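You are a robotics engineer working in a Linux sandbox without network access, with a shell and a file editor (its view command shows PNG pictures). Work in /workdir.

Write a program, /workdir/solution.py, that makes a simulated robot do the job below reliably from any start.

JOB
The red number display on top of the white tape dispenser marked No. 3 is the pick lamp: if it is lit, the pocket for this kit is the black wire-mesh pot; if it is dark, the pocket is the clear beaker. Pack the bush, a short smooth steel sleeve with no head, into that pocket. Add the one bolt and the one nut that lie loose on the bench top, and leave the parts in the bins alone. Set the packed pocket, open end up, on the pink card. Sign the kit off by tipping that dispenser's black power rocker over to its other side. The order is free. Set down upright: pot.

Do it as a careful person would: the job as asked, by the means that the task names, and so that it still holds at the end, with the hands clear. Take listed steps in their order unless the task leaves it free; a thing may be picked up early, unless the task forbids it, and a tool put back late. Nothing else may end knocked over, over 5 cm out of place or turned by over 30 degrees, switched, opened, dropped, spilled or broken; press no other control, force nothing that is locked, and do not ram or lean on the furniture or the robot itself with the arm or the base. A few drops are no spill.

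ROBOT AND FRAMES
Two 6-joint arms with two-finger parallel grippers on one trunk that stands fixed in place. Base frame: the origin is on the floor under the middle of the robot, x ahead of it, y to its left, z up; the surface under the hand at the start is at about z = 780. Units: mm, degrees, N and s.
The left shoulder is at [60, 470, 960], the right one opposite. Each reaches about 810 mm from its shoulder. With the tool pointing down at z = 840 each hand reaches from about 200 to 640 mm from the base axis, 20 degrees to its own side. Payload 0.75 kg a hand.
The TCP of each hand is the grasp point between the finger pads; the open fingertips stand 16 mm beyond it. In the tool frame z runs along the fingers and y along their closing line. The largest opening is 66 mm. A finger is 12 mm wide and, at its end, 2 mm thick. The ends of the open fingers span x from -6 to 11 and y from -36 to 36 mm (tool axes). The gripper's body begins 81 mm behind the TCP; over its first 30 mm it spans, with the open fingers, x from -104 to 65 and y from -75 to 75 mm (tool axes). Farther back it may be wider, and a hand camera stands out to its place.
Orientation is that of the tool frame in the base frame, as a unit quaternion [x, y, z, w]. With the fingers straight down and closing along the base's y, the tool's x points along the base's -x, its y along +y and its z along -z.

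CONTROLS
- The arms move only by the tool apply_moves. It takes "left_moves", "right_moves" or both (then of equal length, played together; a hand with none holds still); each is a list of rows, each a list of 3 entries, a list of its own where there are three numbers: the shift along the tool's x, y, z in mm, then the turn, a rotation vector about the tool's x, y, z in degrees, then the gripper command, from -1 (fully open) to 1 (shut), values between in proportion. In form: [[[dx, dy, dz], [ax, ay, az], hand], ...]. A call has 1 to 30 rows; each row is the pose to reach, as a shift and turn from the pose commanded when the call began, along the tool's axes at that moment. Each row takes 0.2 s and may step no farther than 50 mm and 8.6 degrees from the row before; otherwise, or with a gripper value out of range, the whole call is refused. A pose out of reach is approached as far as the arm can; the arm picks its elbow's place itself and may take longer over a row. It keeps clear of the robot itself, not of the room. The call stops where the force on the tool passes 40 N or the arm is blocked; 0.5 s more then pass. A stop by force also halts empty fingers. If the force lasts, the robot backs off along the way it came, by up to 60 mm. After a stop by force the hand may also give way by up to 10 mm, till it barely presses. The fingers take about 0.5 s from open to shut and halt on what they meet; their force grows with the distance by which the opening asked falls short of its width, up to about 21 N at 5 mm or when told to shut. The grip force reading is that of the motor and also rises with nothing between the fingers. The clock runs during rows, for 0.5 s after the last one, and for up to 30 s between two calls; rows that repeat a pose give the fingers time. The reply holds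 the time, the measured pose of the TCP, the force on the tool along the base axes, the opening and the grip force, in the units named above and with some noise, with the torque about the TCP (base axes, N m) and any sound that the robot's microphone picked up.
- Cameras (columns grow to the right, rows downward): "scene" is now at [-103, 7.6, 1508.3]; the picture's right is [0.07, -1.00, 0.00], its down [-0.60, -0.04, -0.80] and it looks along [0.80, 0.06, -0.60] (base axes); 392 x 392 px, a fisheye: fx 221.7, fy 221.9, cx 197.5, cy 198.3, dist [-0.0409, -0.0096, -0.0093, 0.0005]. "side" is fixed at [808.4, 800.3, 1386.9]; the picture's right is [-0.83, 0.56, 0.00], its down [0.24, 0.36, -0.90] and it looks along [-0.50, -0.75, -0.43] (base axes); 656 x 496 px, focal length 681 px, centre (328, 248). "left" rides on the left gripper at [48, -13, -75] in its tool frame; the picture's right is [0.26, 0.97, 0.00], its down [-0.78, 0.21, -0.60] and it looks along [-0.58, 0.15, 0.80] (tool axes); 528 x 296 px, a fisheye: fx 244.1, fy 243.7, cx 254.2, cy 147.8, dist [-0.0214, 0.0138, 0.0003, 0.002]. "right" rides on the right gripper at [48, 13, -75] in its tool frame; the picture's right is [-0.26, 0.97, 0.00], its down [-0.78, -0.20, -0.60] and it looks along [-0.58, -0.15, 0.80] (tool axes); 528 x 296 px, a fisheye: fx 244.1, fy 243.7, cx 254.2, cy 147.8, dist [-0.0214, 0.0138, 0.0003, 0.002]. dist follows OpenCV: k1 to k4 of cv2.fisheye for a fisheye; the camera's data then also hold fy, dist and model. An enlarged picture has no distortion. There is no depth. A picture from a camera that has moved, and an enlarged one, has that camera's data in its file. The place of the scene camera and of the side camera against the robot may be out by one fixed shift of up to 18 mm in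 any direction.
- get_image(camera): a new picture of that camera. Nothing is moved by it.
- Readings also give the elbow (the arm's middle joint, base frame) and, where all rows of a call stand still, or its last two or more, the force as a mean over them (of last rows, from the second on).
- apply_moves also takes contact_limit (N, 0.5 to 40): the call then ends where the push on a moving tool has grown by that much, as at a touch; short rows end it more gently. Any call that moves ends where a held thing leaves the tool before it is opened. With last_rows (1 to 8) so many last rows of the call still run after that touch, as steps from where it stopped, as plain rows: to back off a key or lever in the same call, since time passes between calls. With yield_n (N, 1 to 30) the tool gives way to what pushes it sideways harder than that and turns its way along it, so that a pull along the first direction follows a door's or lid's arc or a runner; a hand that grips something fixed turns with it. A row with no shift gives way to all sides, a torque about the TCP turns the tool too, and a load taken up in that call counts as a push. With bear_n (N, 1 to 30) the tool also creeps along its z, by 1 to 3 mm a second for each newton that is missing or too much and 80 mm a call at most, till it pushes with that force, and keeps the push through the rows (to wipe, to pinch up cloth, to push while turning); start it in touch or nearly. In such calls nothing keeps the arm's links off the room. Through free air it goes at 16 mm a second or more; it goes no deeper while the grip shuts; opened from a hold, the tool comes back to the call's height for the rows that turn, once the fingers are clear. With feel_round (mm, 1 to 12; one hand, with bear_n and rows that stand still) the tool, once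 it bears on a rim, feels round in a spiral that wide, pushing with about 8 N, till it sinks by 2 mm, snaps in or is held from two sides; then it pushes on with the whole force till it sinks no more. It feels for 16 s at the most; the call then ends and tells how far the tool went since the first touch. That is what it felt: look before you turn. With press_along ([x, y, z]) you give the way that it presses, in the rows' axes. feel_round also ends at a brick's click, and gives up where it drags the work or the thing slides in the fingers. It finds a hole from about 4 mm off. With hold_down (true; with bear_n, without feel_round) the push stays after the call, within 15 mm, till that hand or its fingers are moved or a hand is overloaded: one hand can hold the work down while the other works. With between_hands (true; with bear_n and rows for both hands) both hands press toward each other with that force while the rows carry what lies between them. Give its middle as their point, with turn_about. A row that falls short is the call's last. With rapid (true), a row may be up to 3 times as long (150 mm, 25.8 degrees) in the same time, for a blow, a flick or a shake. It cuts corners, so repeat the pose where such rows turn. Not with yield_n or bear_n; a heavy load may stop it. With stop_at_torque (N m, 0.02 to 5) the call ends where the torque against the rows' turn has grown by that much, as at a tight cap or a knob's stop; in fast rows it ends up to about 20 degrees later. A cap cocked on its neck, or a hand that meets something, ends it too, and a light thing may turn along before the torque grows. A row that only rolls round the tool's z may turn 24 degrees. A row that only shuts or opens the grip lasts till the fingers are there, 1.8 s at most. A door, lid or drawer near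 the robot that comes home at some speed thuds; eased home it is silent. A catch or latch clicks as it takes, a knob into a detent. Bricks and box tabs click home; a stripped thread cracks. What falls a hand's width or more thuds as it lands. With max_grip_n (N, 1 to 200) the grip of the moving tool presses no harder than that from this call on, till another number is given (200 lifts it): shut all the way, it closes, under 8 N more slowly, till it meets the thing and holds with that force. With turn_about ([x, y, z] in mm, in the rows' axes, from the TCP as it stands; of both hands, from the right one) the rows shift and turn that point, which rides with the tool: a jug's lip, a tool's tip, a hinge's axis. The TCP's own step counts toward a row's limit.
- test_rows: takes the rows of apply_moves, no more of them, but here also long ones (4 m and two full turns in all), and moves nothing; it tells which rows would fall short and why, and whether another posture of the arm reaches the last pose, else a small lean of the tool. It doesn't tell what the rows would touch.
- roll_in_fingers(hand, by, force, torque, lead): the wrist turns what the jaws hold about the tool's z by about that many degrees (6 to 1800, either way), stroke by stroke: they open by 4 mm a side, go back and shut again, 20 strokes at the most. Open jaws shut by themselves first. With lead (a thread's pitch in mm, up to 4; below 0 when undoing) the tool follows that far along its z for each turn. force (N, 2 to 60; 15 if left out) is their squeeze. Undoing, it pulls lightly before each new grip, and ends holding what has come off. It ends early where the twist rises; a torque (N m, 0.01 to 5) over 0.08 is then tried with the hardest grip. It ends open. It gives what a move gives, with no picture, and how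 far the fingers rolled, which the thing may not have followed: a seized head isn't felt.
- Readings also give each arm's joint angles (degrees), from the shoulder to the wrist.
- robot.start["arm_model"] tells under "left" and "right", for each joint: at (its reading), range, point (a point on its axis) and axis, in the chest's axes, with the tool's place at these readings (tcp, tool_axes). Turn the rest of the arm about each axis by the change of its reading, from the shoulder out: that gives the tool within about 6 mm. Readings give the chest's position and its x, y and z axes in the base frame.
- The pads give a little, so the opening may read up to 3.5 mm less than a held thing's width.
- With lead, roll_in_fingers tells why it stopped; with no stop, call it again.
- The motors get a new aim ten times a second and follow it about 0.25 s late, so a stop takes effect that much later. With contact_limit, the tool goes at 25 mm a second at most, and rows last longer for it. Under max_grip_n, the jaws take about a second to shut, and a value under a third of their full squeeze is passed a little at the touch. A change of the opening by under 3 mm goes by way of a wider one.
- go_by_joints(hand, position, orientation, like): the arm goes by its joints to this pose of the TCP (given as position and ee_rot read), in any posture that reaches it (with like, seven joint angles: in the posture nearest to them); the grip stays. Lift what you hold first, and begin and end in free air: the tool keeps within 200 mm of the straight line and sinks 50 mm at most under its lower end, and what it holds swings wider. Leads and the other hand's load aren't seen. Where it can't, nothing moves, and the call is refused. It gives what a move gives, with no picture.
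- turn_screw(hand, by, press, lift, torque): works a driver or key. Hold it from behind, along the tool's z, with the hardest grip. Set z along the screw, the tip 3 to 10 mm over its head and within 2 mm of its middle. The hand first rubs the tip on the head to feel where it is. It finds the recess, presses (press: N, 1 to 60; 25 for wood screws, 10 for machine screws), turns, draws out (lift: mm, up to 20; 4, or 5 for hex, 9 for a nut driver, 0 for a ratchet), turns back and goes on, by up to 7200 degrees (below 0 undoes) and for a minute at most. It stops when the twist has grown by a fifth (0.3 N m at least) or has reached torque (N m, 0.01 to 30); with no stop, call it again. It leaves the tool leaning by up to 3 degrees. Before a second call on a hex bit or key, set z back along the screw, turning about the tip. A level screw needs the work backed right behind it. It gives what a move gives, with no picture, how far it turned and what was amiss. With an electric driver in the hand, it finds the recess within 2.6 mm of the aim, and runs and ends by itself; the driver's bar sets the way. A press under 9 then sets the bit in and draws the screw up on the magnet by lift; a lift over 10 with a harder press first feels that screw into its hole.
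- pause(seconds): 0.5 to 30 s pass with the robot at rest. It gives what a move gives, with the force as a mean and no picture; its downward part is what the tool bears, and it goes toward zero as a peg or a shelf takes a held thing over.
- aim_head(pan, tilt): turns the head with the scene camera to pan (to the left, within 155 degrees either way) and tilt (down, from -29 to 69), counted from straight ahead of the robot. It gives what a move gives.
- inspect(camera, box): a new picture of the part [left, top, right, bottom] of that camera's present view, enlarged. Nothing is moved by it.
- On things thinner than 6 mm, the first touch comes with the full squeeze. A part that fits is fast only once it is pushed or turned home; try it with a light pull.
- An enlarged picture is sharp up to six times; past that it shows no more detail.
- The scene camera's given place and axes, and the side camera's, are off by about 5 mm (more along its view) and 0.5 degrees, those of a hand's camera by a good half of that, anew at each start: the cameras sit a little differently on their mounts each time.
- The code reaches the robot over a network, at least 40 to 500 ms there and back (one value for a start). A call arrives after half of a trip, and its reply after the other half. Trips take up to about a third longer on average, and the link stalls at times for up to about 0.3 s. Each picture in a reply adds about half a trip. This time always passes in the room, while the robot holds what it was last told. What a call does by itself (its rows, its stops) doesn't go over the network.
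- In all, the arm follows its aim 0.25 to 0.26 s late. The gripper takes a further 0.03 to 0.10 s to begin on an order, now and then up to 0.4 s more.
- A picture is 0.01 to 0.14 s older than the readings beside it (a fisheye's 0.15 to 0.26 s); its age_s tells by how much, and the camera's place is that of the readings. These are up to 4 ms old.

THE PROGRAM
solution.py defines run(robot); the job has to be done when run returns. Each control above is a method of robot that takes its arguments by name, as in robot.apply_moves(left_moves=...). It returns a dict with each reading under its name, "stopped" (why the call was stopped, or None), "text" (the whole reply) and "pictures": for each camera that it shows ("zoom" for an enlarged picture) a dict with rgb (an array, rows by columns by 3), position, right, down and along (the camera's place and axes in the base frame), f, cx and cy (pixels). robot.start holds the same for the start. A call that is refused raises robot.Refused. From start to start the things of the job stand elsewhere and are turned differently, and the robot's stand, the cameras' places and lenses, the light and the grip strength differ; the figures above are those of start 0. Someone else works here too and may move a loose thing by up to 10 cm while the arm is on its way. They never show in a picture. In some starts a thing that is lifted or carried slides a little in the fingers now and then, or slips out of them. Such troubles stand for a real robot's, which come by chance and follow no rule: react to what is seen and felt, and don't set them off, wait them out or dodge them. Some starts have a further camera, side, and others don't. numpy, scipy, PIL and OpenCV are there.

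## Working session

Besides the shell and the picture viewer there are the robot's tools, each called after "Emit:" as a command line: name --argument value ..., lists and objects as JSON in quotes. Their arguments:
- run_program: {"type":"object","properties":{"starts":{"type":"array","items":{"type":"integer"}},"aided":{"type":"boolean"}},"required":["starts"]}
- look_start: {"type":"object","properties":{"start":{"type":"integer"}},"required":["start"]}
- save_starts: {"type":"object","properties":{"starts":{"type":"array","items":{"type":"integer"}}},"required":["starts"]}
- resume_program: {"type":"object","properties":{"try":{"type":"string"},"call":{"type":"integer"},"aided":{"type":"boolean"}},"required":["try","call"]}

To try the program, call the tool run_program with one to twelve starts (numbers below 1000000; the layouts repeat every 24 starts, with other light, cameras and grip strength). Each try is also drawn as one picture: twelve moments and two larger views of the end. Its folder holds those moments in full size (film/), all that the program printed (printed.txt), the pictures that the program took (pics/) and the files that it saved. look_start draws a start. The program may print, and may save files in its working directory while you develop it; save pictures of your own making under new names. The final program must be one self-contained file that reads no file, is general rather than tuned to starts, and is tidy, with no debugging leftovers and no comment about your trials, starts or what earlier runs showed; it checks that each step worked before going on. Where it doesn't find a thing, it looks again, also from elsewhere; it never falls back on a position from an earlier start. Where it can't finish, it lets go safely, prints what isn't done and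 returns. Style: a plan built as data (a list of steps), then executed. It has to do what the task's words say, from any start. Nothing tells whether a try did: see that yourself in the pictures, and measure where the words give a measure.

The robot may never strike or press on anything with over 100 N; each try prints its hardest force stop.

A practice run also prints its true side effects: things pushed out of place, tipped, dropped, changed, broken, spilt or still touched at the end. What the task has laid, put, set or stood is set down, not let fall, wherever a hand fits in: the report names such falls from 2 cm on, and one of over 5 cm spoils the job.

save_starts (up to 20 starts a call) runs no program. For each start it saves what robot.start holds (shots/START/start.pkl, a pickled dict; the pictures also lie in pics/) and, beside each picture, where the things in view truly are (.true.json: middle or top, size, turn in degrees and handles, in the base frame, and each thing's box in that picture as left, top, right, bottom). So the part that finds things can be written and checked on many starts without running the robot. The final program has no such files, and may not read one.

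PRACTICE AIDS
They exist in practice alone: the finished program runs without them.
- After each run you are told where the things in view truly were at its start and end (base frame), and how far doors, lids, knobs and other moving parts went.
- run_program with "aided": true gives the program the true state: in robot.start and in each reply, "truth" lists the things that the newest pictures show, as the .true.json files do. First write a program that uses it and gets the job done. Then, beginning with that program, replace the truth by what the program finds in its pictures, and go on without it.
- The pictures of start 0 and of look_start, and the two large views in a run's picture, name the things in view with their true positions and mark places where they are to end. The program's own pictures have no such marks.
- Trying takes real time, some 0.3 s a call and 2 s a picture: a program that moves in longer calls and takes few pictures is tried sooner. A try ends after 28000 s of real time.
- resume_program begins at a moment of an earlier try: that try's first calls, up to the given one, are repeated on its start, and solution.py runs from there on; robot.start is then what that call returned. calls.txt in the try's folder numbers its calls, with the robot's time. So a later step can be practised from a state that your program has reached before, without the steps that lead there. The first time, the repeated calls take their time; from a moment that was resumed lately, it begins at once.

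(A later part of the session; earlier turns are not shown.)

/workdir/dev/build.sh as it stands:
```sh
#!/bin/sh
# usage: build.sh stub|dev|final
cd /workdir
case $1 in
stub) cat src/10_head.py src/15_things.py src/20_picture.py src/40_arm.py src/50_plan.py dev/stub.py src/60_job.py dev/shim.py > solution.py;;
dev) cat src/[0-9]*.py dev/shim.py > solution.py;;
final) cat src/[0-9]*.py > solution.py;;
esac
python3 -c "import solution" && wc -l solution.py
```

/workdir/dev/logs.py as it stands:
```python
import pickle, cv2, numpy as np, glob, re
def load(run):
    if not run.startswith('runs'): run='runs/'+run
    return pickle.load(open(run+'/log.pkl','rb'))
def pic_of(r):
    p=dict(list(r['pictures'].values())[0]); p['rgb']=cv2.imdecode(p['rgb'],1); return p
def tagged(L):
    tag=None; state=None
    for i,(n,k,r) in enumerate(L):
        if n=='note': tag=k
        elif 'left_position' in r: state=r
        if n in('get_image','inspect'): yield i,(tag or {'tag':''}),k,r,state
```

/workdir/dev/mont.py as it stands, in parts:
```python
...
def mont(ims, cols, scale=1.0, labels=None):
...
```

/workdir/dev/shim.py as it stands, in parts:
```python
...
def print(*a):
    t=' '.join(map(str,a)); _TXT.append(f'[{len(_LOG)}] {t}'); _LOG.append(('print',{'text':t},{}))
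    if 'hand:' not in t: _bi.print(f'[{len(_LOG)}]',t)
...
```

View /workdir/view/a.png

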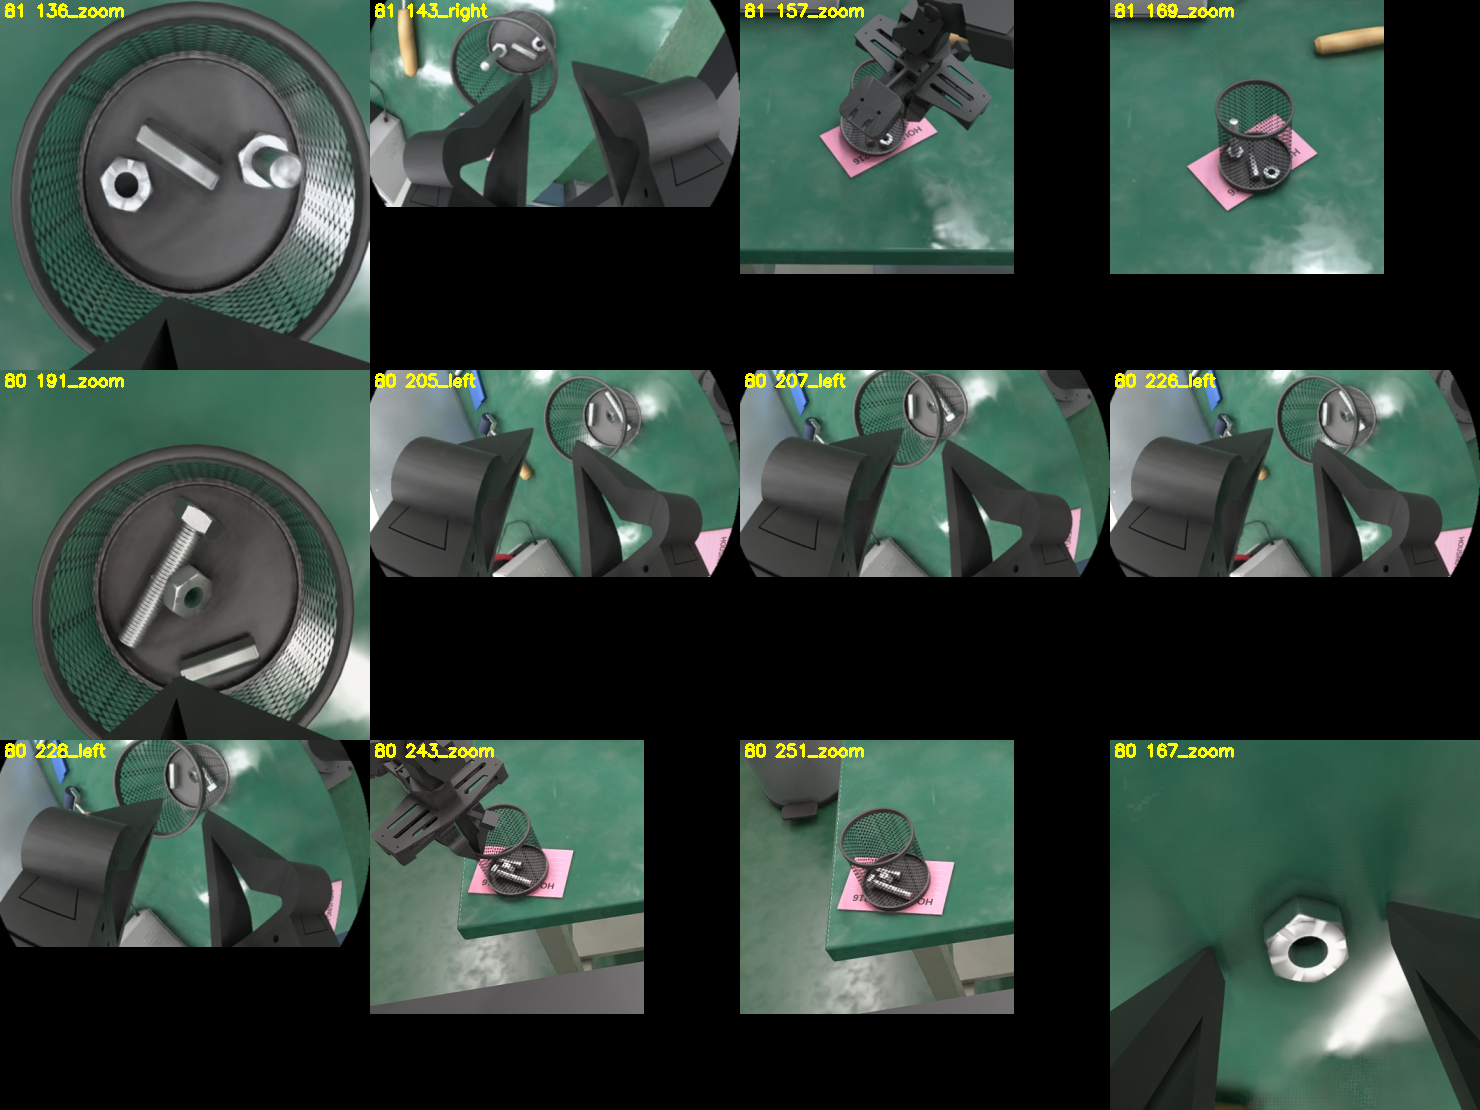

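Emit:
run_program --starts '[85,86,87,88,89]'

```text
start 85: the program ran to its end; ended at 297 s after 172 calls; force stops 0; side effects: none; picture: runs/028_start85/film.png
truly, at the start (base frame, mm): steel spacer middle [267.0, -228.0, 785.0], turned 153.0 degrees; pen pot middle [405.0, -201.0, 829.0], turned -97.0 degrees; bolt middle [332.0, -56.0, 789.0], turned 20.0 degrees; nut middle [374.0, -272.0, 784.0], turned 114.0 degrees; index card middle [304.0, 79.0, 781.0], turned -82.0 degrees; third dispenser power switch middle [648.0, 229.0, 939.0], turned to 7.0 degrees (shut -7.0, open 7.0); third dispenser mode switch middle [648.0, 92.0, 939.0], turned to -7.0 degrees (shut -7.0, open 7.0); third dispenser long length key middle [648.0, 147.0, 936.0], slid to -0.0 (shut 0.0, open 2.0); third dispenser short length key middle [648.0, 166.0, 936.0], slid to -0.0 (shut 0.0, open 2.0); third dispenser tab length key middle [648.0, 185.0, 936.0], slid to -0.0 (shut 0.0, open 2.0); third dispenser feed key middle [648.0, 204.0, 936.0], slid to -0.0 (shut 0.0, open 2.0)
truly, at the end (base frame, mm): steel spacer middle [321.0, 65.0, 791.0], turned -118.0 degrees; pen pot middle [298.0, 74.0, 831.0], turned -68.0 degrees; bolt middle [296.0, 77.0, 794.0], turned 76.0 degrees; nut middle [306.0, 64.0, 794.0], turned 70.0 degrees; index card middle [303.0, 78.0, 781.0], turned -82.0 degrees; third dispenser power switch middle [648.0, 229.0, 939.0], turned to -7.0 degrees (shut -7.0, open 7.0); lab beaker middle [443.0, -409.0, 827.0], turned -90.0 degrees
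truly, parts that move: third dispenser power switch turns from -7 (shut) to 7 (open) degrees: 7 at the start, -7 to 7 on the way, -7 at the end; third dispenser mode switch turns from -7 (shut) to 7 (open) degrees: -7 at the start, -7 to -7 on the way, -7 at the end; third dispenser long length key slides from 0 (shut) to 2 (open) mm: -0 at the start, -0 to -0 on the way, -0 at the end; third dispenser short length key slides from 0 (shut) to 2 (open) mm: -0 at the start, -0 to -0 on the way, -0 at the end; third dispenser tab length key slides from 0 (shut) to 2 (open) mm: -0 at the start, -0 to -0 on the way, -0 at the end; third dispenser feed key slides from 0 (shut) to 2 (open) mm: -0 at the start, -0 to -0 on the way, -0 at the end; pressure roller wheel turns from 0 (shut) to 360 (open) degrees: 1.3 at the start, 1.3 to 1.3 on the way, 1.3 at the end; third dispenser reel hub turns from 0 (shut) to 360 (open) degrees: 0 at the start, 0 to 0 on the way, -0 at the end
right hand: calibrate the camera
left hand: calibrate the camera
right hand: take the bolt
right hand: pack the bolt
right hand: check the bolt
right hand: take the bush
right hand: pack the bush
right hand: check the bush
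right hand: take the nut
right hand: pack the nut
right hand: check the nut
right hand: carry the pot
left hand: tip the rocker
the kit is packed and signed off

start 86: the program ran to its end; ended at 503 s after 271 calls; force stops 0; side effects: none; picture: runs/028_start86/film.png
truly, at the start (base frame, mm): steel spacer middle [281.0, 94.0, 785.0], turned -77.0 degrees; pen pot middle [423.0, 32.0, 829.0], turned 179.0 degrees; bolt middle [286.0, 172.0, 789.0], turned 91.0 degrees; nut middle [354.0, -120.0, 784.0], turned -83.0 degrees; index card middle [387.0, 241.0, 781.0], turned -134.0 degrees; third dispenser power switch middle [648.0, 279.0, 939.0], turned to 7.0 degrees (shut -7.0, open 7.0); third dispenser feed key middle [648.0, 254.0, 936.0], slid to -0.0 (shut 0.0, open 2.0); third dispenser tab length key middle [648.0, 235.0, 936.0], slid to -0.0 (shut 0.0, open 2.0); third dispenser short length key middle [648.0, 216.0, 936.0], slid to -0.0 (shut 0.0, open 2.0); third dispenser long length key middle [648.0, 197.0, 936.0], slid to -0.0 (shut 0.0, open 2.0)
truly, at the end (base frame, mm): steel spacer middle [412.0, 243.0, 791.0], turned 109.0 degrees; pen pot middle [388.0, 239.0, 831.0], turned -170.0 degrees; bolt middle [388.0, 236.0, 795.0], turned 141.0 degrees; nut middle [382.0, 261.0, 790.0], turned -114.0 degrees; index card middle [386.0, 242.0, 781.0], turned -134.0 degrees; third dispenser power switch middle [648.0, 279.0, 939.0], turned to -7.0 degrees (shut -7.0, open 7.0)
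truly, parts that move: third dispenser power switch turns from -7 (shut) to 7 (open) degrees: 7 at the start, -7 to 7 on the way, -7 at the end; third dispenser feed key slides from 0 (shut) to 2 (open) mm: -0 at the start, -0 to -0 on the way, -0 at the end; third dispenser tab length key slides from 0 (shut) to 2 (open) mm: -0 at the start, -0 to -0 on the way, -0 at the end; third dispenser short length key slides from 0 (shut) to 2 (open) mm: -0 at the start, -0 to -0 on the way, -0 at the end; third dispenser long length key slides from 0 (shut) to 2 (open) mm: -0 at the start, -0 to -0 on the way, -0 at the end; third dispenser mode switch turns from -7 (shut) to 7 (open) degrees: -7 at the start, -7 to -7 on the way, -7 at the end; third dispenser reel hub turns from 0 (shut) to 360 (open) degrees: 0 at the start, 0 to 0 on the way, -0 at the end; pressure roller wheel turns from 0 (shut) to 360 (open) degrees: 1.3 at the start, 1.3 to 1.3 on the way, 1.3 at the end
right hand: calibrate the camera
left hand: calibrate the camera
left hand: take the bush
left hand: pack the bush
left hand: check the bush
left hand: take the bolt
left hand: pack the bolt
left hand: check the bolt
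left hand: take the nut
setback: the nut is not in the left hand
left hand: take the nut
setback: the nut is not in the left hand
left hand: take the nut
setback: the nut is not in the left hand
left hand: take the nut
left hand: pack the nut
left hand: check the nut
left hand: carry the pot
left hand: tip the rocker
the kit is packed and signed off

start 87: the program ran to its end; ended at 335 s after 191 calls; force stops 0; side effects: none; picture: runs/028_start87/film.png
truly, at the start (base frame, mm): steel spacer middle [314.0, -240.0, 785.0], turned -17.0 degrees; pen pot middle [450.0, 10.0, 829.0], turned 2.0 degrees; bolt middle [272.0, -142.0, 789.0], turned 121.0 degrees; nut middle [472.0, -186.0, 784.0], turned -127.0 degrees; index card middle [313.0, 141.0, 781.0], turned 165.0 degrees; third dispenser power switch middle [648.0, 329.0, 939.0], turned to 7.0 degrees (shut -7.0, open 7.0); lab beaker middle [443.0, -350.0, 827.0], turned -90.0 degrees
truly, at the end (base frame, mm): steel spacer middle [330.0, 129.0, 791.0], turned 32.0 degrees; pen pot middle [312.0, 139.0, 831.0], turned 1.0 degrees; bolt middle [302.0, 144.0, 795.0], turned 76.0 degrees; nut middle [314.0, 137.0, 790.0], turned -106.0 degrees; index card middle [313.0, 141.0, 781.0], turned 165.0 degrees; third dispenser power switch middle [648.0, 329.0, 939.0], turned to -7.0 degrees (shut -7.0, open 7.0); lab beaker middle [443.0, -350.0, 827.0], turned -90.0 degrees; third dispenser feed key middle [648.0, 304.0, 936.0], slid to -0.0 (shut 0.0, open 2.0); third dispenser tab length key middle [648.0, 285.0, 936.0], slid to -0.0 (shut 0.0, open 2.0)
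truly, parts that move: third dispenser power switch turns from -7 (shut) to 7 (open) degrees: 7 at the start, -7 to 7 on the way, -7 at the end; third dispenser feed key slides from 0 (shut) to 2 (open) mm: -0 at the start, -0 to -0 on the way, -0 at the end; third dispenser tab length key slides from 0 (shut) to 2 (open) mm: -0 at the start, -0 to -0 on the way, -0 at the end; third dispenser mode switch turns from -7 (shut) to 7 (open) degrees: -7 at the start, -7 to -7 on the way, -7 at the end; third dispenser long length key slides from 0 (shut) to 2 (open) mm: -0 at the start, -0 to -0 on the way, -0 at the end; third dispenser reel hub turns from 0 (shut) to 360 (open) degrees: 0 at the start, 0 to 0 on the way, -0 at the end; third dispenser short length key slides from 0 (shut) to 2 (open) mm: -0 at the start, -0 to -0 on the way, -0 at the end; pressure roller wheel turns from 0 (shut) to 360 (open) degrees: 1.3 at the start, 1.3 to 1.3 on the way, 1.3 at the end
right hand: calibrate the camera
left hand: calibrate the camera
left hand: carry the pot
right hand: take the nut
right hand: pack the nut
right hand: check the nut
right hand: take the bush
right hand: pack the bush
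right hand: check the bush
right hand: take the bolt
right hand: pack the bolt
right hand: check the bolt
left hand: carry the pot
left hand: tip the rocker
the kit is packed and signed off

start 88: the program ran to its end; ended at 368 s after 195 calls; force stops 0; side effects: none; picture: runs/028_start88/film.png
truly, at the start (base frame, mm): steel spacer middle [421.0, -265.0, 785.0], turned 107.0 degrees; pen pot middle [335.0, -205.0, 829.0], turned 83.0 degrees; bolt middle [402.0, -110.0, 789.0], turned 153.0 degrees; nut middle [363.0, -299.0, 784.0], turned 95.0 degrees; index card middle [376.0, 57.0, 781.0], turned 2.0 degrees; third dispenser power switch middle [648.0, 279.0, 939.0], turned to 7.0 degrees (shut -7.0, open 7.0); third dispenser mode switch middle [648.0, 142.0, 939.0], turned to -7.0 degrees (shut -7.0, open 7.0)
truly, at the end (base frame, mm): steel spacer middle [360.0, 28.0, 791.0], turned -45.0 degrees; pen pot middle [366.0, 48.0, 831.0], turned 99.0 degrees; bolt middle [357.0, 58.0, 794.0], turned -151.0 degrees; nut middle [367.0, 44.0, 790.0], turned 172.0 degrees; index card middle [376.0, 55.0, 781.0], turned 2.0 degrees; third dispenser power switch middle [648.0, 279.0, 939.0], turned to -7.0 degrees (shut -7.0, open 7.0); lab beaker middle [443.0, -447.0, 827.0], turned -90.0 degrees
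truly, parts that move: third dispenser power switch turns from -7 (shut) to 7 (open) degrees: 7 at the start, -7 to 7 on the way, -7 at the end; third dispenser mode switch turns from -7 (shut) to 7 (open) degrees: -7 at the start, -7 to -7 on the way, -7 at the end; pressure roller wheel turns from 0 (shut) to 360 (open) degrees: 1.3 at the start, 1.3 to 1.3 on the way, 1.3 at the end; third dispenser reel hub turns from 0 (shut) to 360 (open) degrees: 0 at the start, 0 to 0 on the way, -0 at the end; third dispenser long length key slides from 0 (shut) to 2 (open) mm: -0 at the start, -0 to -0 on the way, -0 at the end; third dispenser short length key slides from 0 (shut) to 2 (open) mm: -0 at the start, -0 to -0 on the way, -0 at the end; third dispenser tab length key slides from 0 (shut) to 2 (open) mm: -0 at the start, -0 to -0 on the way, -0 at the end; third dispenser feed key slides from 0 (shut) to 2 (open) mm: -0 at the start, -0 to -0 on the way, -0 at the end
right hand: calibrate the camera
left hand: calibrate the camera
left hand: seek the bush
right hand: seek the bush
right hand: take the nut
right hand: pack the nut
right hand: check the nut
right hand: take the bolt
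right hand: pack the bolt
right hand: check the bolt
right hand: take the bush
setback: the bush is not where it was seen
right hand: take the bush
right hand: pack the bush
right hand: check the bush
right hand: carry the pot
left hand: tip the rocker
the kit is packed and signed off

start 89: the program ran to its end; ended at 294 s after 169 calls; force stops 0; side effects: none; picture: runs/028_start89/film.png
truly, at the start (base frame, mm): steel spacer middle [269.0, -294.0, 785.0], turned -73.0 degrees; pen pot middle [398.0, -196.0, 829.0], turned 80.0 degrees; bolt middle [248.0, -213.0, 789.0], turned 81.0 degrees; nut middle [446.0, -288.0, 784.0], turned 79.0 degrees; index card middle [317.0, -2.0, 781.0], turned -35.0 degrees; third dispenser power switch middle [648.0, 279.0, 939.0], turned to 7.0 degrees (shut -7.0, open 7.0)
truly, at the end (base frame, mm): steel spacer middle [323.0, -3.0, 791.0], turned -101.0 degrees; pen pot middle [314.0, 3.0, 831.0], turned 109.0 degrees; bolt middle [312.0, 6.0, 794.0], turned 73.0 degrees; nut middle [340.0, 1.0, 790.0], turned -87.0 degrees; index card middle [317.0, -2.0, 781.0], turned -35.0 degrees; third dispenser power switch middle [648.0, 279.0, 939.0], turned to -7.0 degrees (shut -7.0, open 7.0); lab beaker middle [443.0, -462.0, 827.0], turned -90.0 degrees
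truly, parts that move: third dispenser power switch turns from -7 (shut) to 7 (open) degrees: 7 at the start, -7 to 7 on the way, -7 at the end; pressure roller wheel turns from 0 (shut) to 360 (open) degrees: 1.3 at the start, 1.3 to 1.3 on the way, 1.3 at the end; third dispenser mode switch turns from -7 (shut) to 7 (open) degrees: -7 at the start, -7 to -7 on the way, -7 at the end; third dispenser reel hub turns from 0 (shut) to 360 (open) degrees: 0 at the start, 0 to 0 on the way, -0 at the end; third dispenser long length key slides from 0 (shut) to 2 (open) mm: -0 at the start, -0 to -0 on the way, -0 at the end; third dispenser short length key slides from 0 (shut) to 2 (open) mm: -0 at the start, -0 to -0 on the way, -0 at the end; third dispenser tab length key slides from 0 (shut) to 2 (open) mm: -0 at the start, -0 to -0 on the way, -0 at the end; third dispenser feed key slides from 0 (shut) to 2 (open) mm: -0 at the start, -0 to -0 on the way, -0 at the end
right hand: calibrate the camera
left hand: calibrate the camera
right hand: take the bolt
right hand: pack the bolt
right hand: check the bolt
right hand: take the bush
right hand: pack the bush
right hand: check the bush
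right hand: take the nut
right hand: pack the nut
right hand: check the nut
right hand: carry the pot
left hand: tip the rocker
the kit is packed and signed off
```

```bash
cd /workdir && python3 - <<'E'
import sys,glob,json; sys.path.insert(0,'dev')
import cv2,numpy as np; from mont import mont
fs=sorted(glob.glob('runs/028_start86/pics/*_zoom.png')); keep=[]
for f in fs:
    j=json.load(open(f[:-4]+'.json')); p=j['position']
    if p[2]<1100 and p[1]<20: keep.append(f); print(f[-12:],np.round(p))
cv2.imwrite('view/a.png',mont([cv2.imread(f) for f in keep],6,0.42,[f[-12:-9] for f in keep]))
# last head close-up of the set-down pot in each try
ims=[];lb=[]
for d in sorted(glob.glob('runs/02[78]_start*')):
    fs=sorted(glob.glob(d+'/pics/*.png')); last=max(i for i,f in enumerate(fs) if f.endswith('_scene.png'))
    head=[f for f in fs[:last] if f.endswith('zoom.png') and json.load(open(f[:-4]+'.json'))['position'][2]>1400]
    ims.append(cv2.imread(head[-1])); lb.append(d[-7:])
    ims.append(cv2.imread(fs[last+2])); lb.append('panel')
cv2.imwrite('view/b.png',mont(ims,6,0.56,lb))
E
```

```text
129_zoom.png [245. -20. 940.]
131_zoom.png [269. -59. 873.]
139_zoom.png [281. -74. 844.]
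156_zoom.png [226.   5. 930.]
158_zoom.png [258. -48. 858.]
166_zoom.png [274. -68. 832.]
183_zoom.png [275.  -0. 944.]
185_zoom.png [291. -34. 869.]
193_zoom.png [301. -52. 840.]
212_zoom.png [288. -25. 854.]
219_zoom.png [301. -49. 823.]
227_zoom.png [307. -54. 823.]
```

View /workdir/view/a.png

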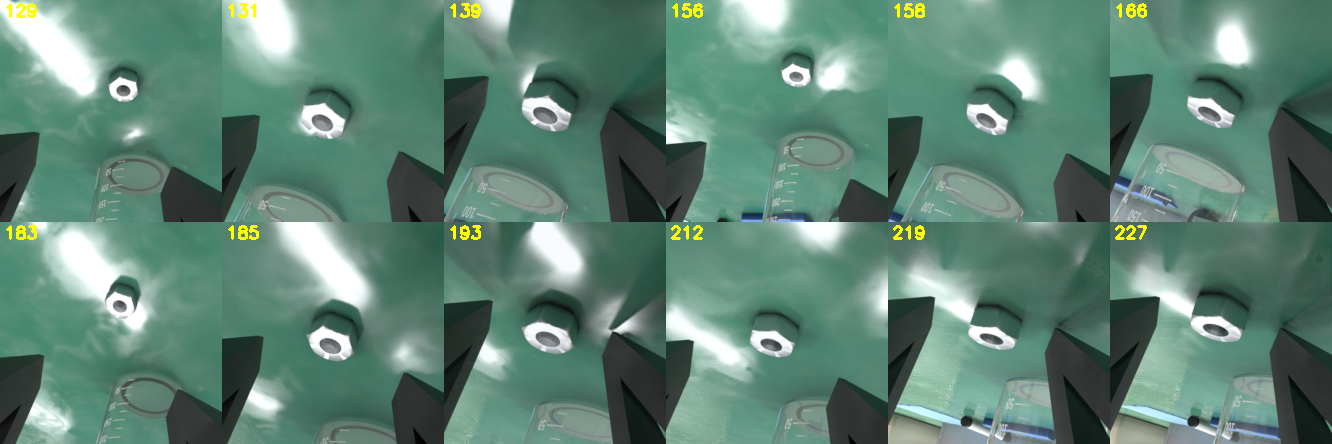

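View /workdir/view/b.png

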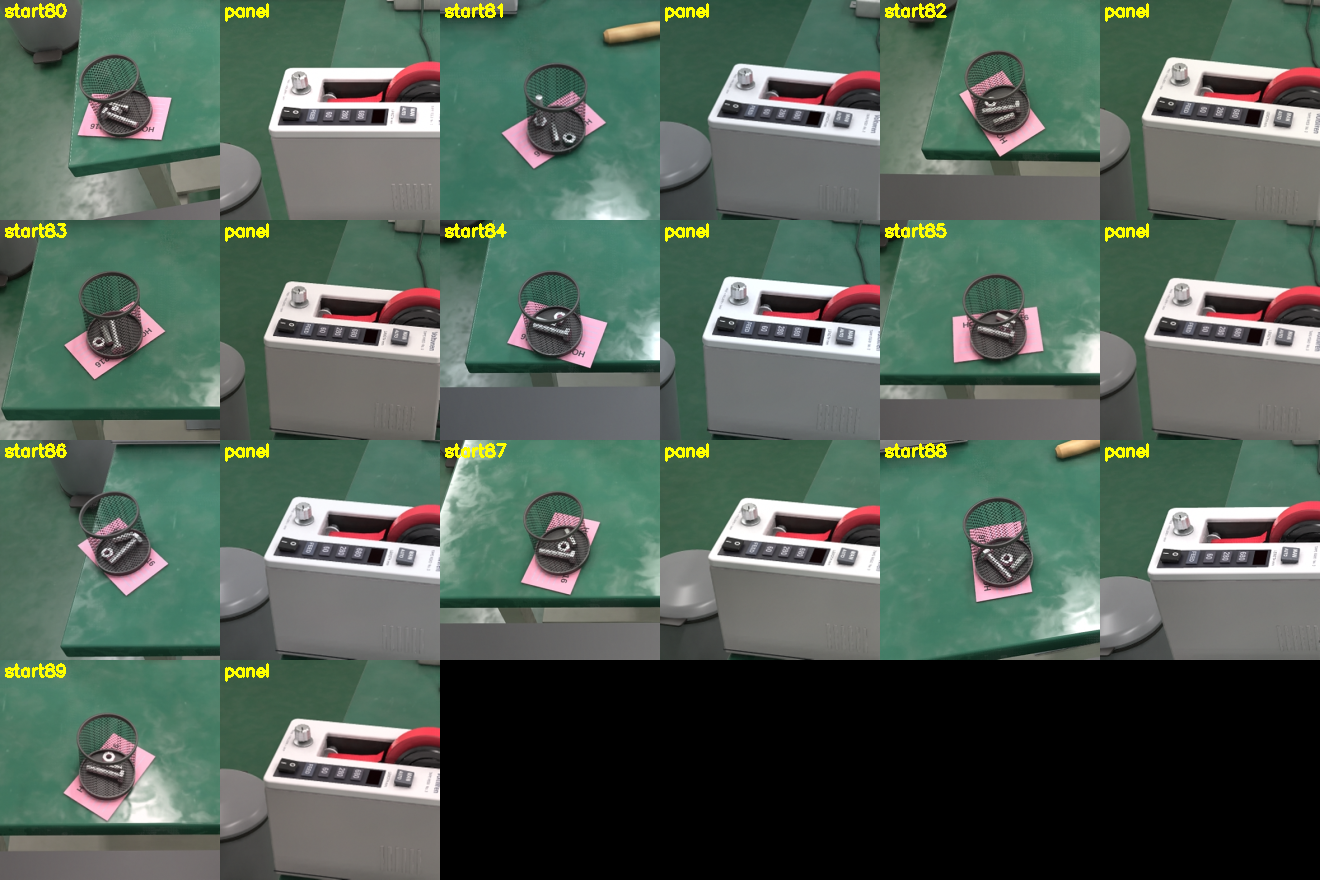

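Emit:
run_program --starts '[90,91,92,93,94]'

```text
start 90: the program ran to its end; ended at 329 s after 174 calls; force stops 0; side effects: none; picture: runs/029_start90/film.png
truly, at the start (base frame, mm): steel spacer middle [436.0, -75.0, 785.0], turned -65.0 degrees; pen pot middle [455.0, 35.0, 829.0], turned 43.0 degrees; bolt middle [315.0, 161.0, 789.0], turned -7.0 degrees; nut middle [358.0, 92.0, 784.0], turned -136.0 degrees; index card middle [298.0, 275.0, 781.0], turned 98.0 degrees; third dispenser power switch middle [648.0, 329.0, 939.0], turned to 7.0 degrees (shut -7.0, open 7.0); third dispenser mode switch middle [648.0, 192.0, 939.0], turned to -7.0 degrees (shut -7.0, open 7.0); third dispenser long length key middle [648.0, 247.0, 936.0], slid to -0.0 (shut 0.0, open 2.0)
truly, at the end (base frame, mm): steel spacer middle [292.0, 258.0, 796.0], turned -25.0 degrees; pen pot middle [297.0, 266.0, 831.0], turned 49.0 degrees; bolt middle [300.0, 264.0, 795.0], turned -42.0 degrees; nut middle [296.0, 240.0, 794.0], turned 58.0 degrees; index card middle [299.0, 273.0, 781.0], turned 98.0 degrees; third dispenser power switch middle [648.0, 329.0, 939.0], turned to -7.0 degrees (shut -7.0, open 7.0); third dispenser feed key middle [648.0, 304.0, 936.0], slid to -0.0 (shut 0.0, open 2.0); third dispenser tab length key middle [648.0, 285.0, 936.0], slid to -0.0 (shut 0.0, open 2.0)
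truly, parts that move: third dispenser power switch turns from -7 (shut) to 7 (open) degrees: 7 at the start, -7 to 7 on the way, -7 at the end; third dispenser mode switch turns from -7 (shut) to 7 (open) degrees: -7 at the start, -7 to -7 on the way, -7 at the end; third dispenser long length key slides from 0 (shut) to 2 (open) mm: -0 at the start, -0 to -0 on the way, -0 at the end; third dispenser feed key slides from 0 (shut) to 2 (open) mm: -0 at the start, -0 to -0 on the way, -0 at the end; third dispenser tab length key slides from 0 (shut) to 2 (open) mm: -0 at the start, -0 to -0 on the way, -0 at the end; third dispenser reel hub turns from 0 (shut) to 360 (open) degrees: 0 at the start, 0 to 0 on the way, -0 at the end; third dispenser short length key slides from 0 (shut) to 2 (open) mm: -0 at the start, -0 to -0 on the way, -0 at the end; pressure roller wheel turns from 0 (shut) to 360 (open) degrees: 1.3 at the start, 1.3 to 1.3 on the way, 1.3 at the end
right hand: calibrate the camera
left hand: calibrate the camera
left hand: carry the pot
left hand: take the nut
left hand: pack the nut
left hand: check the nut
left hand: take the bolt
left hand: pack the bolt
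left hand: check the bolt
left hand: take the bush
left hand: pack the bush
left hand: check the bush
left hand: tip the rocker
the kit is packed and signed off

start 91: the program ran to its end; ended at 565 s after 275 calls; force stops 0; side effects: none; picture: runs/029_start91/film.png
truly, at the start (base frame, mm): steel spacer middle [348.0, -180.0, 785.0], turned -55.0 degrees; pen pot middle [471.0, -98.0, 829.0], turned -87.0 degrees; bolt middle [335.0, -104.0, 789.0], turned -149.0 degrees; nut middle [369.0, -390.0, 784.0], turned 65.0 degrees; index card middle [363.0, 77.0, 781.0], turned 146.0 degrees; third dispenser power switch middle [648.0, 329.0, 939.0], turned to 7.0 degrees (shut -7.0, open 7.0); third dispenser mode switch middle [648.0, 192.0, 939.0], turned to -7.0 degrees (shut -7.0, open 7.0)
truly, at the end (base frame, mm): steel spacer middle [340.0, 44.0, 791.0], turned 70.0 degrees; pen pot middle [342.0, 60.0, 831.0], turned -74.0 degrees; bolt middle [334.0, 63.0, 794.0], turned -116.0 degrees; nut middle [364.0, 56.0, 790.0], turned 60.0 degrees; index card middle [346.0, 56.0, 781.0], turned 145.0 degrees; third dispenser power switch middle [648.0, 329.0, 939.0], turned to -7.0 degrees (shut -7.0, open 7.0); lab beaker middle [443.0, -400.0, 827.0], turned -90.0 degrees; third dispenser feed key middle [648.0, 304.0, 936.0], slid to -0.0 (shut 0.0, open 2.0); third dispenser tab length key middle [648.0, 285.0, 936.0], slid to -0.0 (shut 0.0, open 2.0)
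truly, parts that move: third dispenser power switch turns from -7 (shut) to 7 (open) degrees: 7 at the start, -7 to 7 on the way, -7 at the end; third dispenser mode switch turns from -7 (shut) to 7 (open) degrees: -7 at the start, -7 to -7 on the way, -7 at the end; third dispenser feed key slides from 0 (shut) to 2 (open) mm: -0 at the start, -0 to -0 on the way, -0 at the end; third dispenser tab length key slides from 0 (shut) to 2 (open) mm: -0 at the start, -0 to -0 on the way, -0 at the end; pressure roller wheel turns from 0 (shut) to 360 (open) degrees: 1.3 at the start, 1.3 to 1.3 on the way, 1.3 at the end; third dispenser reel hub turns from 0 (shut) to 360 (open) degrees: 0 at the start, 0 to 0 on the way, -0 at the end; third dispenser long length key slides from 0 (shut) to 2 (open) mm: -0 at the start, -0 to -0 on the way, -0 at the end; third dispenser short length key slides from 0 (shut) to 2 (open) mm: -0 at the start, -0 to -0 on the way, -0 at the end
right hand: calibrate the camera
left hand: calibrate the camera
right hand: take the bolt
setback: the bolt is not where it was seen
right hand: take the bolt
right hand: pack the bolt
right hand: check the bolt
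right hand: take the bush
right hand: pack the bush
right hand: check the bush
right hand: take the nut
right hand: pack the nut
right hand: check the nut
left hand: carry the pot
setback: the fingers do not go over the pot's rim
left hand: carry the pot
setback: the fingers do not go over the pot's rim
left hand: carry the pot
setback: the fingers do not go over the pot's rim
left hand: carry the pot
setback: the fingers do not go over the pot's rim
right hand: carry the pot
left hand: tip the rocker
the kit is packed and signed off

start 92: the program ran to its end; ended at 392 s after 203 calls; force stops 0; side effects: none; picture: runs/029_start92/film.png
truly, at the start (base frame, mm): steel spacer middle [263.0, -131.0, 785.0], turned -70.0 degrees; pen pot middle [436.0, 36.0, 829.0], turned -5.0 degrees; bolt middle [318.0, 86.0, 789.0], turned -119.0 degrees; nut middle [320.0, -132.0, 784.0], turned 139.0 degrees; index card middle [313.0, 219.0, 781.0], turned -63.0 degrees; third dispenser power switch middle [648.0, 329.0, 939.0], turned to 7.0 degrees (shut -7.0, open 7.0); third dispenser mode switch middle [648.0, 192.0, 939.0], turned to -7.0 degrees (shut -7.0, open 7.0); third dispenser long length key middle [648.0, 247.0, 936.0], slid to -0.0 (shut 0.0, open 2.0); third dispenser short length key middle [648.0, 266.0, 936.0], slid to -0.0 (shut 0.0, open 2.0); third dispenser tab length key middle [648.0, 285.0, 936.0], slid to -0.0 (shut 0.0, open 2.0); third dispenser feed key middle [648.0, 304.0, 936.0], slid to -0.0 (shut 0.0, open 2.0)
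truly, at the end (base frame, mm): steel spacer middle [325.0, 228.0, 791.0], turned -11.0 degrees; pen pot middle [317.0, 209.0, 831.0], turned 1.0 degrees; bolt middle [314.0, 194.0, 792.0], turned -20.0 degrees; nut middle [317.0, 212.0, 790.0], turned 128.0 degrees; index card middle [313.0, 219.0, 781.0], turned -63.0 degrees; third dispenser power switch middle [648.0, 329.0, 939.0], turned to -7.0 degrees (shut -7.0, open 7.0); third dispenser feed key middle [648.0, 304.0, 936.0], slid to -0.0 (shut 0.0, open 2.0); third dispenser tab length key middle [648.0, 285.0, 936.0], slid to -0.0 (shut 0.0, open 2.0)
truly, parts that move: third dispenser power switch turns from -7 (shut) to 7 (open) degrees: 7 at the start, -7 to 7 on the way, -7 at the end; third dispenser mode switch turns from -7 (shut) to 7 (open) degrees: -7 at the start, -7 to -7 on the way, -7 at the end; third dispenser long length key slides from 0 (shut) to 2 (open) mm: -0 at the start, -0 to -0 on the way, -0 at the end; third dispenser short length key slides from 0 (shut) to 2 (open) mm: -0 at the start, -0 to -0 on the way, -0 at the end; third dispenser tab length key slides from 0 (shut) to 2 (open) mm: -0 at the start, -0 to -0 on the way, -0 at the end; third dispenser feed key slides from 0 (shut) to 2 (open) mm: -0 at the start, -0 to -0 on the way, -0 at the end; third dispenser reel hub turns from 0 (shut) to 360 (open) degrees: 0 at the start, 0 to 0 on the way, -0 at the end; pressure roller wheel turns from 0 (shut) to 360 (open) degrees: 1.3 at the start, 1.3 to 1.3 on the way, 1.3 at the end
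right hand: calibrate the camera
left hand: calibrate the camera
left hand: carry the pot
left hand: take the bolt
setback: the bolt is not where it was seen
left hand: take the bolt
left hand: pack the bolt
left hand: check the bolt
left hand: take the bush
setback: the bush is not where it was seen
left hand: take the bush
left hand: pack the bush
left hand: check the bush
left hand: take the nut
left hand: pack the nut
left hand: check the nut
left hand: tip the rocker
the kit is packed and signed off

start 93: the program ran to its end; ended at 331 s after 166 calls; force stops 0; side effects: none; picture: runs/029_start93/film.png
truly, at the start (base frame, mm): steel spacer middle [335.0, -385.0, 785.0], turned -72.0 degrees; pen pot middle [463.0, -102.0, 829.0], turned -156.0 degrees; bolt middle [296.0, -165.0, 789.0], turned -111.0 degrees; nut middle [488.0, -286.0, 784.0], turned -133.0 degrees; index card middle [297.0, 68.0, 781.0], turned -70.0 degrees; third dispenser power switch middle [648.0, 229.0, 939.0], turned to 7.0 degrees (shut -7.0, open 7.0); lab beaker middle [443.0, -400.0, 827.0], turned -90.0 degrees
truly, at the end (base frame, mm): steel spacer middle [282.0, 71.0, 791.0], turned -173.0 degrees; pen pot middle [301.0, 70.0, 831.0], turned -134.0 degrees; bolt middle [306.0, 62.0, 794.0], turned -121.0 degrees; nut middle [279.0, 87.0, 790.0], turned -125.0 degrees; index card middle [297.0, 68.0, 781.0], turned -70.0 degrees; third dispenser power switch middle [648.0, 229.0, 939.0], turned to -7.0 degrees (shut -7.0, open 7.0); lab beaker middle [443.0, -400.0, 827.0], turned -90.0 degrees
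truly, parts that move: third dispenser power switch turns from -7 (shut) to 7 (open) degrees: 7 at the start, -7 to 7 on the way, -7 at the end; pressure roller wheel turns from 0 (shut) to 360 (open) degrees: 1.3 at the start, 1.3 to 1.3 on the way, 1.3 at the end; third dispenser mode switch turns from -7 (shut) to 7 (open) degrees: -7 at the start, -7 to -7 on the way, -7 at the end; third dispenser reel hub turns from 0 (shut) to 360 (open) degrees: 0 at the start, 0 to 0 on the way, -0 at the end; third dispenser long length key slides from 0 (shut) to 2 (open) mm: -0 at the start, -0 to -0 on the way, -0 at the end; third dispenser short length key slides from 0 (shut) to 2 (open) mm: -0 at the start, -0 to -0 on the way, -0 at the end; third dispenser tab length key slides from 0 (shut) to 2 (open) mm: -0 at the start, -0 to -0 on the way, -0 at the end; third dispenser feed key slides from 0 (shut) to 2 (open) mm: -0 at the start, -0 to -0 on the way, -0 at the end
right hand: calibrate the camera
left hand: calibrate the camera
right hand: take the bolt
right hand: pack the bolt
right hand: check the bolt
right hand: take the nut
right hand: pack the nut
right hand: check the nut
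right hand: take the bush
right hand: pack the bush
right hand: check the bush
right hand: carry the pot
left hand: tip the rocker
the kit is packed and signed off

start 94: the program ran to its end; ended at 303 s after 181 calls; force stops 0; side effects: none; picture: runs/029_start94/film.png
truly, at the start (base frame, mm): steel spacer middle [418.0, -311.0, 785.0], turned -70.0 degrees; pen pot middle [476.0, -219.0, 829.0], turned -77.0 degrees; bolt middle [321.0, -241.0, 789.0], turned 34.0 degrees; nut middle [402.0, -407.0, 784.0], turned -41.0 degrees; index card middle [472.0, -92.0, 781.0], turned -22.0 degrees; third dispenser power switch middle [698.0, 329.0, 939.0], turned to 7.0 degrees (shut -7.0, open 7.0)
truly, at the end (base frame, mm): steel spacer middle [478.0, -96.0, 791.0], turned -133.0 degrees; pen pot middle [470.0, -88.0, 831.0], turned -63.0 degrees; bolt middle [467.0, -88.0, 794.0], turned 48.0 degrees; nut middle [489.0, -108.0, 790.0], turned 102.0 degrees; index card middle [473.0, -91.0, 781.0], turned -21.0 degrees; third dispenser power switch middle [698.0, 329.0, 939.0], turned to -7.0 degrees (shut -7.0, open 7.0); lab beaker middle [493.0, -420.0, 827.0], turned -90.0 degrees
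truly, parts that move: third dispenser power switch turns from -7 (shut) to 7 (open) degrees: 7 at the start, -7 to 7 on the way, -7 at the end; pressure roller wheel turns from 0 (shut) to 360 (open) degrees: 1.3 at the start, 1.3 to 1.3 on the way, 1.3 at the end; third dispenser mode switch turns from -7 (shut) to 7 (open) degrees: -7 at the start, -7 to -7 on the way, -7 at the end; third dispenser reel hub turns from 0 (shut) to 360 (open) degrees: 0 at the start, 0 to 0 on the way, -0 at the end; third dispenser feed key slides from 0 (shut) to 2 (open) mm: -0 at the start, -0 to -0 on the way, -0 at the end; third dispenser roller knob turns from -70 (shut) to 70 (open) degrees: 70 at the start, 70 to 70 on the way, 70 at the end; third dispenser tab length key slides from 0 (shut) to 2 (open) mm: -0 at the start, -0 to -0 on the way, -0 at the end; third dispenser short length key slides from 0 (shut) to 2 (open) mm: -0 at the start, -0 to -0 on the way, -0 at the end
right hand: calibrate the camera
left hand: calibrate the camera
right hand: take the bolt
right hand: pack the bolt
right hand: check the bolt
right hand: take the nut
right hand: pack the nut
right hand: check the nut
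right hand: take the bush
right hand: pack the bush
right hand: check the bush
right hand: carry the pot
left hand: tip the rocker
the kit is packed and signed off
```

```bash
cd /workdir && cp solution.py /workdir/dev/final_v1.py && cp -r src /tmp/src_v1 && cat dev/moves.py && awk '{print $1,$2,$4}' runs/029_start91/calls.txt | sed -n '118,150p' | tr '\n' ';' ; dev/build.sh dev
```

```text
import sys; sys.path.insert(0,'dev')
from logs import *
from scipy.spatial.transform import Rotation as R
np.set_printoptions(precision=1,suppress=True,linewidth=200)
L=load(sys.argv[1])
for i in range(int(sys.argv[2]),min(len(L),int(sys.argv[3]))):
    n,k,r=L[i]
    if n=='note': print(i,'--',k['tag']); continue
    if n in('apply_moves','go_by_joints'):
        s=k.get('hand') or ('left' if 'left_moves' in k else 'right')
        A=R.from_quat(r[s+'_ee_rot']).as_matrix(); tip=r[s+'_position']+A@[3,0,16]
        print(i,s[0],len(k.get(s+'_moves',[])),k.get('contact_limit',''),tip,'F',np.array(r[s+'_ft_force']),'o',r[s+'_opening'],(r['stopped'] or '')[:70].replace('the force on the tool',''),r.get('heard',''))
118 238.6 apply_moves;119 240.0 apply_moves;120 240.3 inspect;121 242.4 apply_moves;122 243.8 apply_moves;123 245.2 apply_moves;124 246.9 apply_moves;125 249.4 apply_moves;126 251.8 apply_moves;127 253.2 apply_moves;128 253.5 inspect;129 256.1 apply_moves;130 258.1 apply_moves;131 260.2 apply_moves;132 261.8 apply_moves;133 266.2 apply_moves;134 266.5 get_image;135 269.0 apply_moves;136 270.4 apply_moves;137 271.8 apply_moves;138 272.0 get_image;139 274.4 apply_moves;140 276.2 apply_moves;141 278.2 apply_moves;142 280.2 apply_moves;143 281.8 apply_moves;144 283.4 apply_moves;145 285.2 apply_moves;146 286.8 apply_moves;147 292.6 apply_moves;148 292.9 get_image;149 293.9 inspect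;150 299.5 apply_moves;1467 solution.py
```

Emit:
run_program --starts '[91,81]' --aided true

```text
start 91: the program ran to its end; ended at 450 s after 226 calls; force stops 0; side effects: none; picture: runs/030_start91/film.png
truly, at the start (base frame, mm): steel spacer middle [348.0, -180.0, 785.0], turned -55.0 degrees; pen pot middle [471.0, -98.0, 829.0], turned -87.0 degrees; bolt middle [335.0, -104.0, 789.0], turned -149.0 degrees; nut middle [369.0, -390.0, 784.0], turned 65.0 degrees; index card middle [363.0, 77.0, 781.0], turned 146.0 degrees; third dispenser power switch middle [648.0, 329.0, 939.0], turned to 7.0 degrees (shut -7.0, open 7.0); third dispenser mode switch middle [648.0, 192.0, 939.0], turned to -7.0 degrees (shut -7.0, open 7.0)
truly, at the end (base frame, mm): steel spacer middle [318.0, 64.0, 791.0], turned 92.0 degrees; pen pot middle [339.0, 59.0, 831.0], turned -70.0 degrees; bolt middle [348.0, 49.0, 794.0], turned -135.0 degrees; nut middle [343.0, 72.0, 790.0], turned -22.0 degrees; index card middle [351.0, 67.0, 781.0], turned 148.0 degrees; third dispenser power switch middle [648.0, 329.0, 939.0], turned to -7.0 degrees (shut -7.0, open 7.0); lab beaker middle [443.0, -400.0, 827.0], turned -90.0 degrees; third dispenser feed key middle [648.0, 304.0, 936.0], slid to -0.0 (shut 0.0, open 2.0); third dispenser tab length key middle [648.0, 285.0, 936.0], slid to -0.0 (shut 0.0, open 2.0)
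truly, parts that move: third dispenser power switch turns from -7 (shut) to 7 (open) degrees: 7 at the start, -7 to 7 on the way, -7 at the end; third dispenser mode switch turns from -7 (shut) to 7 (open) degrees: -7 at the start, -7 to -7 on the way, -7 at the end; third dispenser feed key slides from 0 (shut) to 2 (open) mm: -0 at the start, -0 to -0 on the way, -0 at the end; third dispenser tab length key slides from 0 (shut) to 2 (open) mm: -0 at the start, -0 to -0 on the way, -0 at the end; pressure roller wheel turns from 0 (shut) to 360 (open) degrees: 1.3 at the start, 1.3 to 1.3 on the way, 1.3 at the end; third dispenser reel hub turns from 0 (shut) to 360 (open) degrees: 0 at the start, 0 to 0 on the way, -0 at the end; third dispenser long length key slides from 0 (shut) to 2 (open) mm: -0 at the start, -0 to -0 on the way, -0 at the end; third dispenser short length key slides from 0 (shut) to 2 (open) mm: -0 at the start, -0 to -0 on the way, -0 at the end
[224] setback: the fingers do not go over the pot's rim
[252] setback: the fingers do not go over the pot's rim
[351] the kit is packed and signed off

start 81: the program ran to its end; ended at 311 s after 174 calls; force stops 0; side effects: none; picture: runs/030_start81/film.png
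truly, at the start (base frame, mm): steel spacer middle [445.0, -339.0, 785.0], turned -54.0 degrees; pen pot middle [459.0, -156.0, 829.0], turned -67.0 degrees; bolt middle [340.0, -134.0, 789.0], turned -50.0 degrees; nut middle [356.0, -340.0, 784.0], turned -1.0 degrees; index card middle [452.0, 26.0, 781.0], turned 124.0 degrees; third dispenser power switch middle [698.0, 279.0, 939.0], turned to 7.0 degrees (shut -7.0, open 7.0)
truly, at the end (base frame, mm): steel spacer middle [456.0, 13.0, 791.0], turned 72.0 degrees; pen pot middle [430.0, 18.0, 831.0], turned -53.0 degrees; bolt middle [441.0, 17.0, 795.0], turned -105.0 degrees; nut middle [426.0, 19.0, 790.0], turned 58.0 degrees; index card middle [434.0, 15.0, 781.0], turned 120.0 degrees; third dispenser power switch middle [698.0, 279.0, 939.0], turned to -7.0 degrees (shut -7.0, open 7.0); lab beaker middle [493.0, -439.0, 827.0], turned -90.0 degrees
truly, parts that move: third dispenser power switch turns from -7 (shut) to 7 (open) degrees: 7 at the start, -7 to 7 on the way, -7 at the end; pressure roller wheel turns from 0 (shut) to 360 (open) degrees: 1.3 at the start, 1.3 to 1.3 on the way, 1.3 at the end; third dispenser mode switch turns from -7 (shut) to 7 (open) degrees: -7 at the start, -7 to -7 on the way, -7 at the end; third dispenser reel hub turns from 0 (shut) to 360 (open) degrees: 0 at the start, 0 to 0 on the way, -0 at the end; third dispenser long length key slides from 0 (shut) to 2 (open) mm: -0 at the start, -0 to -0 on the way, -0 at the end; third dispenser short length key slides from 0 (shut) to 2 (open) mm: -0 at the start, -0 to -0 on the way, -0 at the end; third dispenser tab length key slides from 0 (shut) to 2 (open) mm: -0 at the start, -0 to -0 on the way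, -0 at the end; third dispenser feed key slides from 0 (shut) to 2 (open) mm: -0 at the start, -0 to -0 on the way, -0 at the end
[273] the kit is packed and signed off
```

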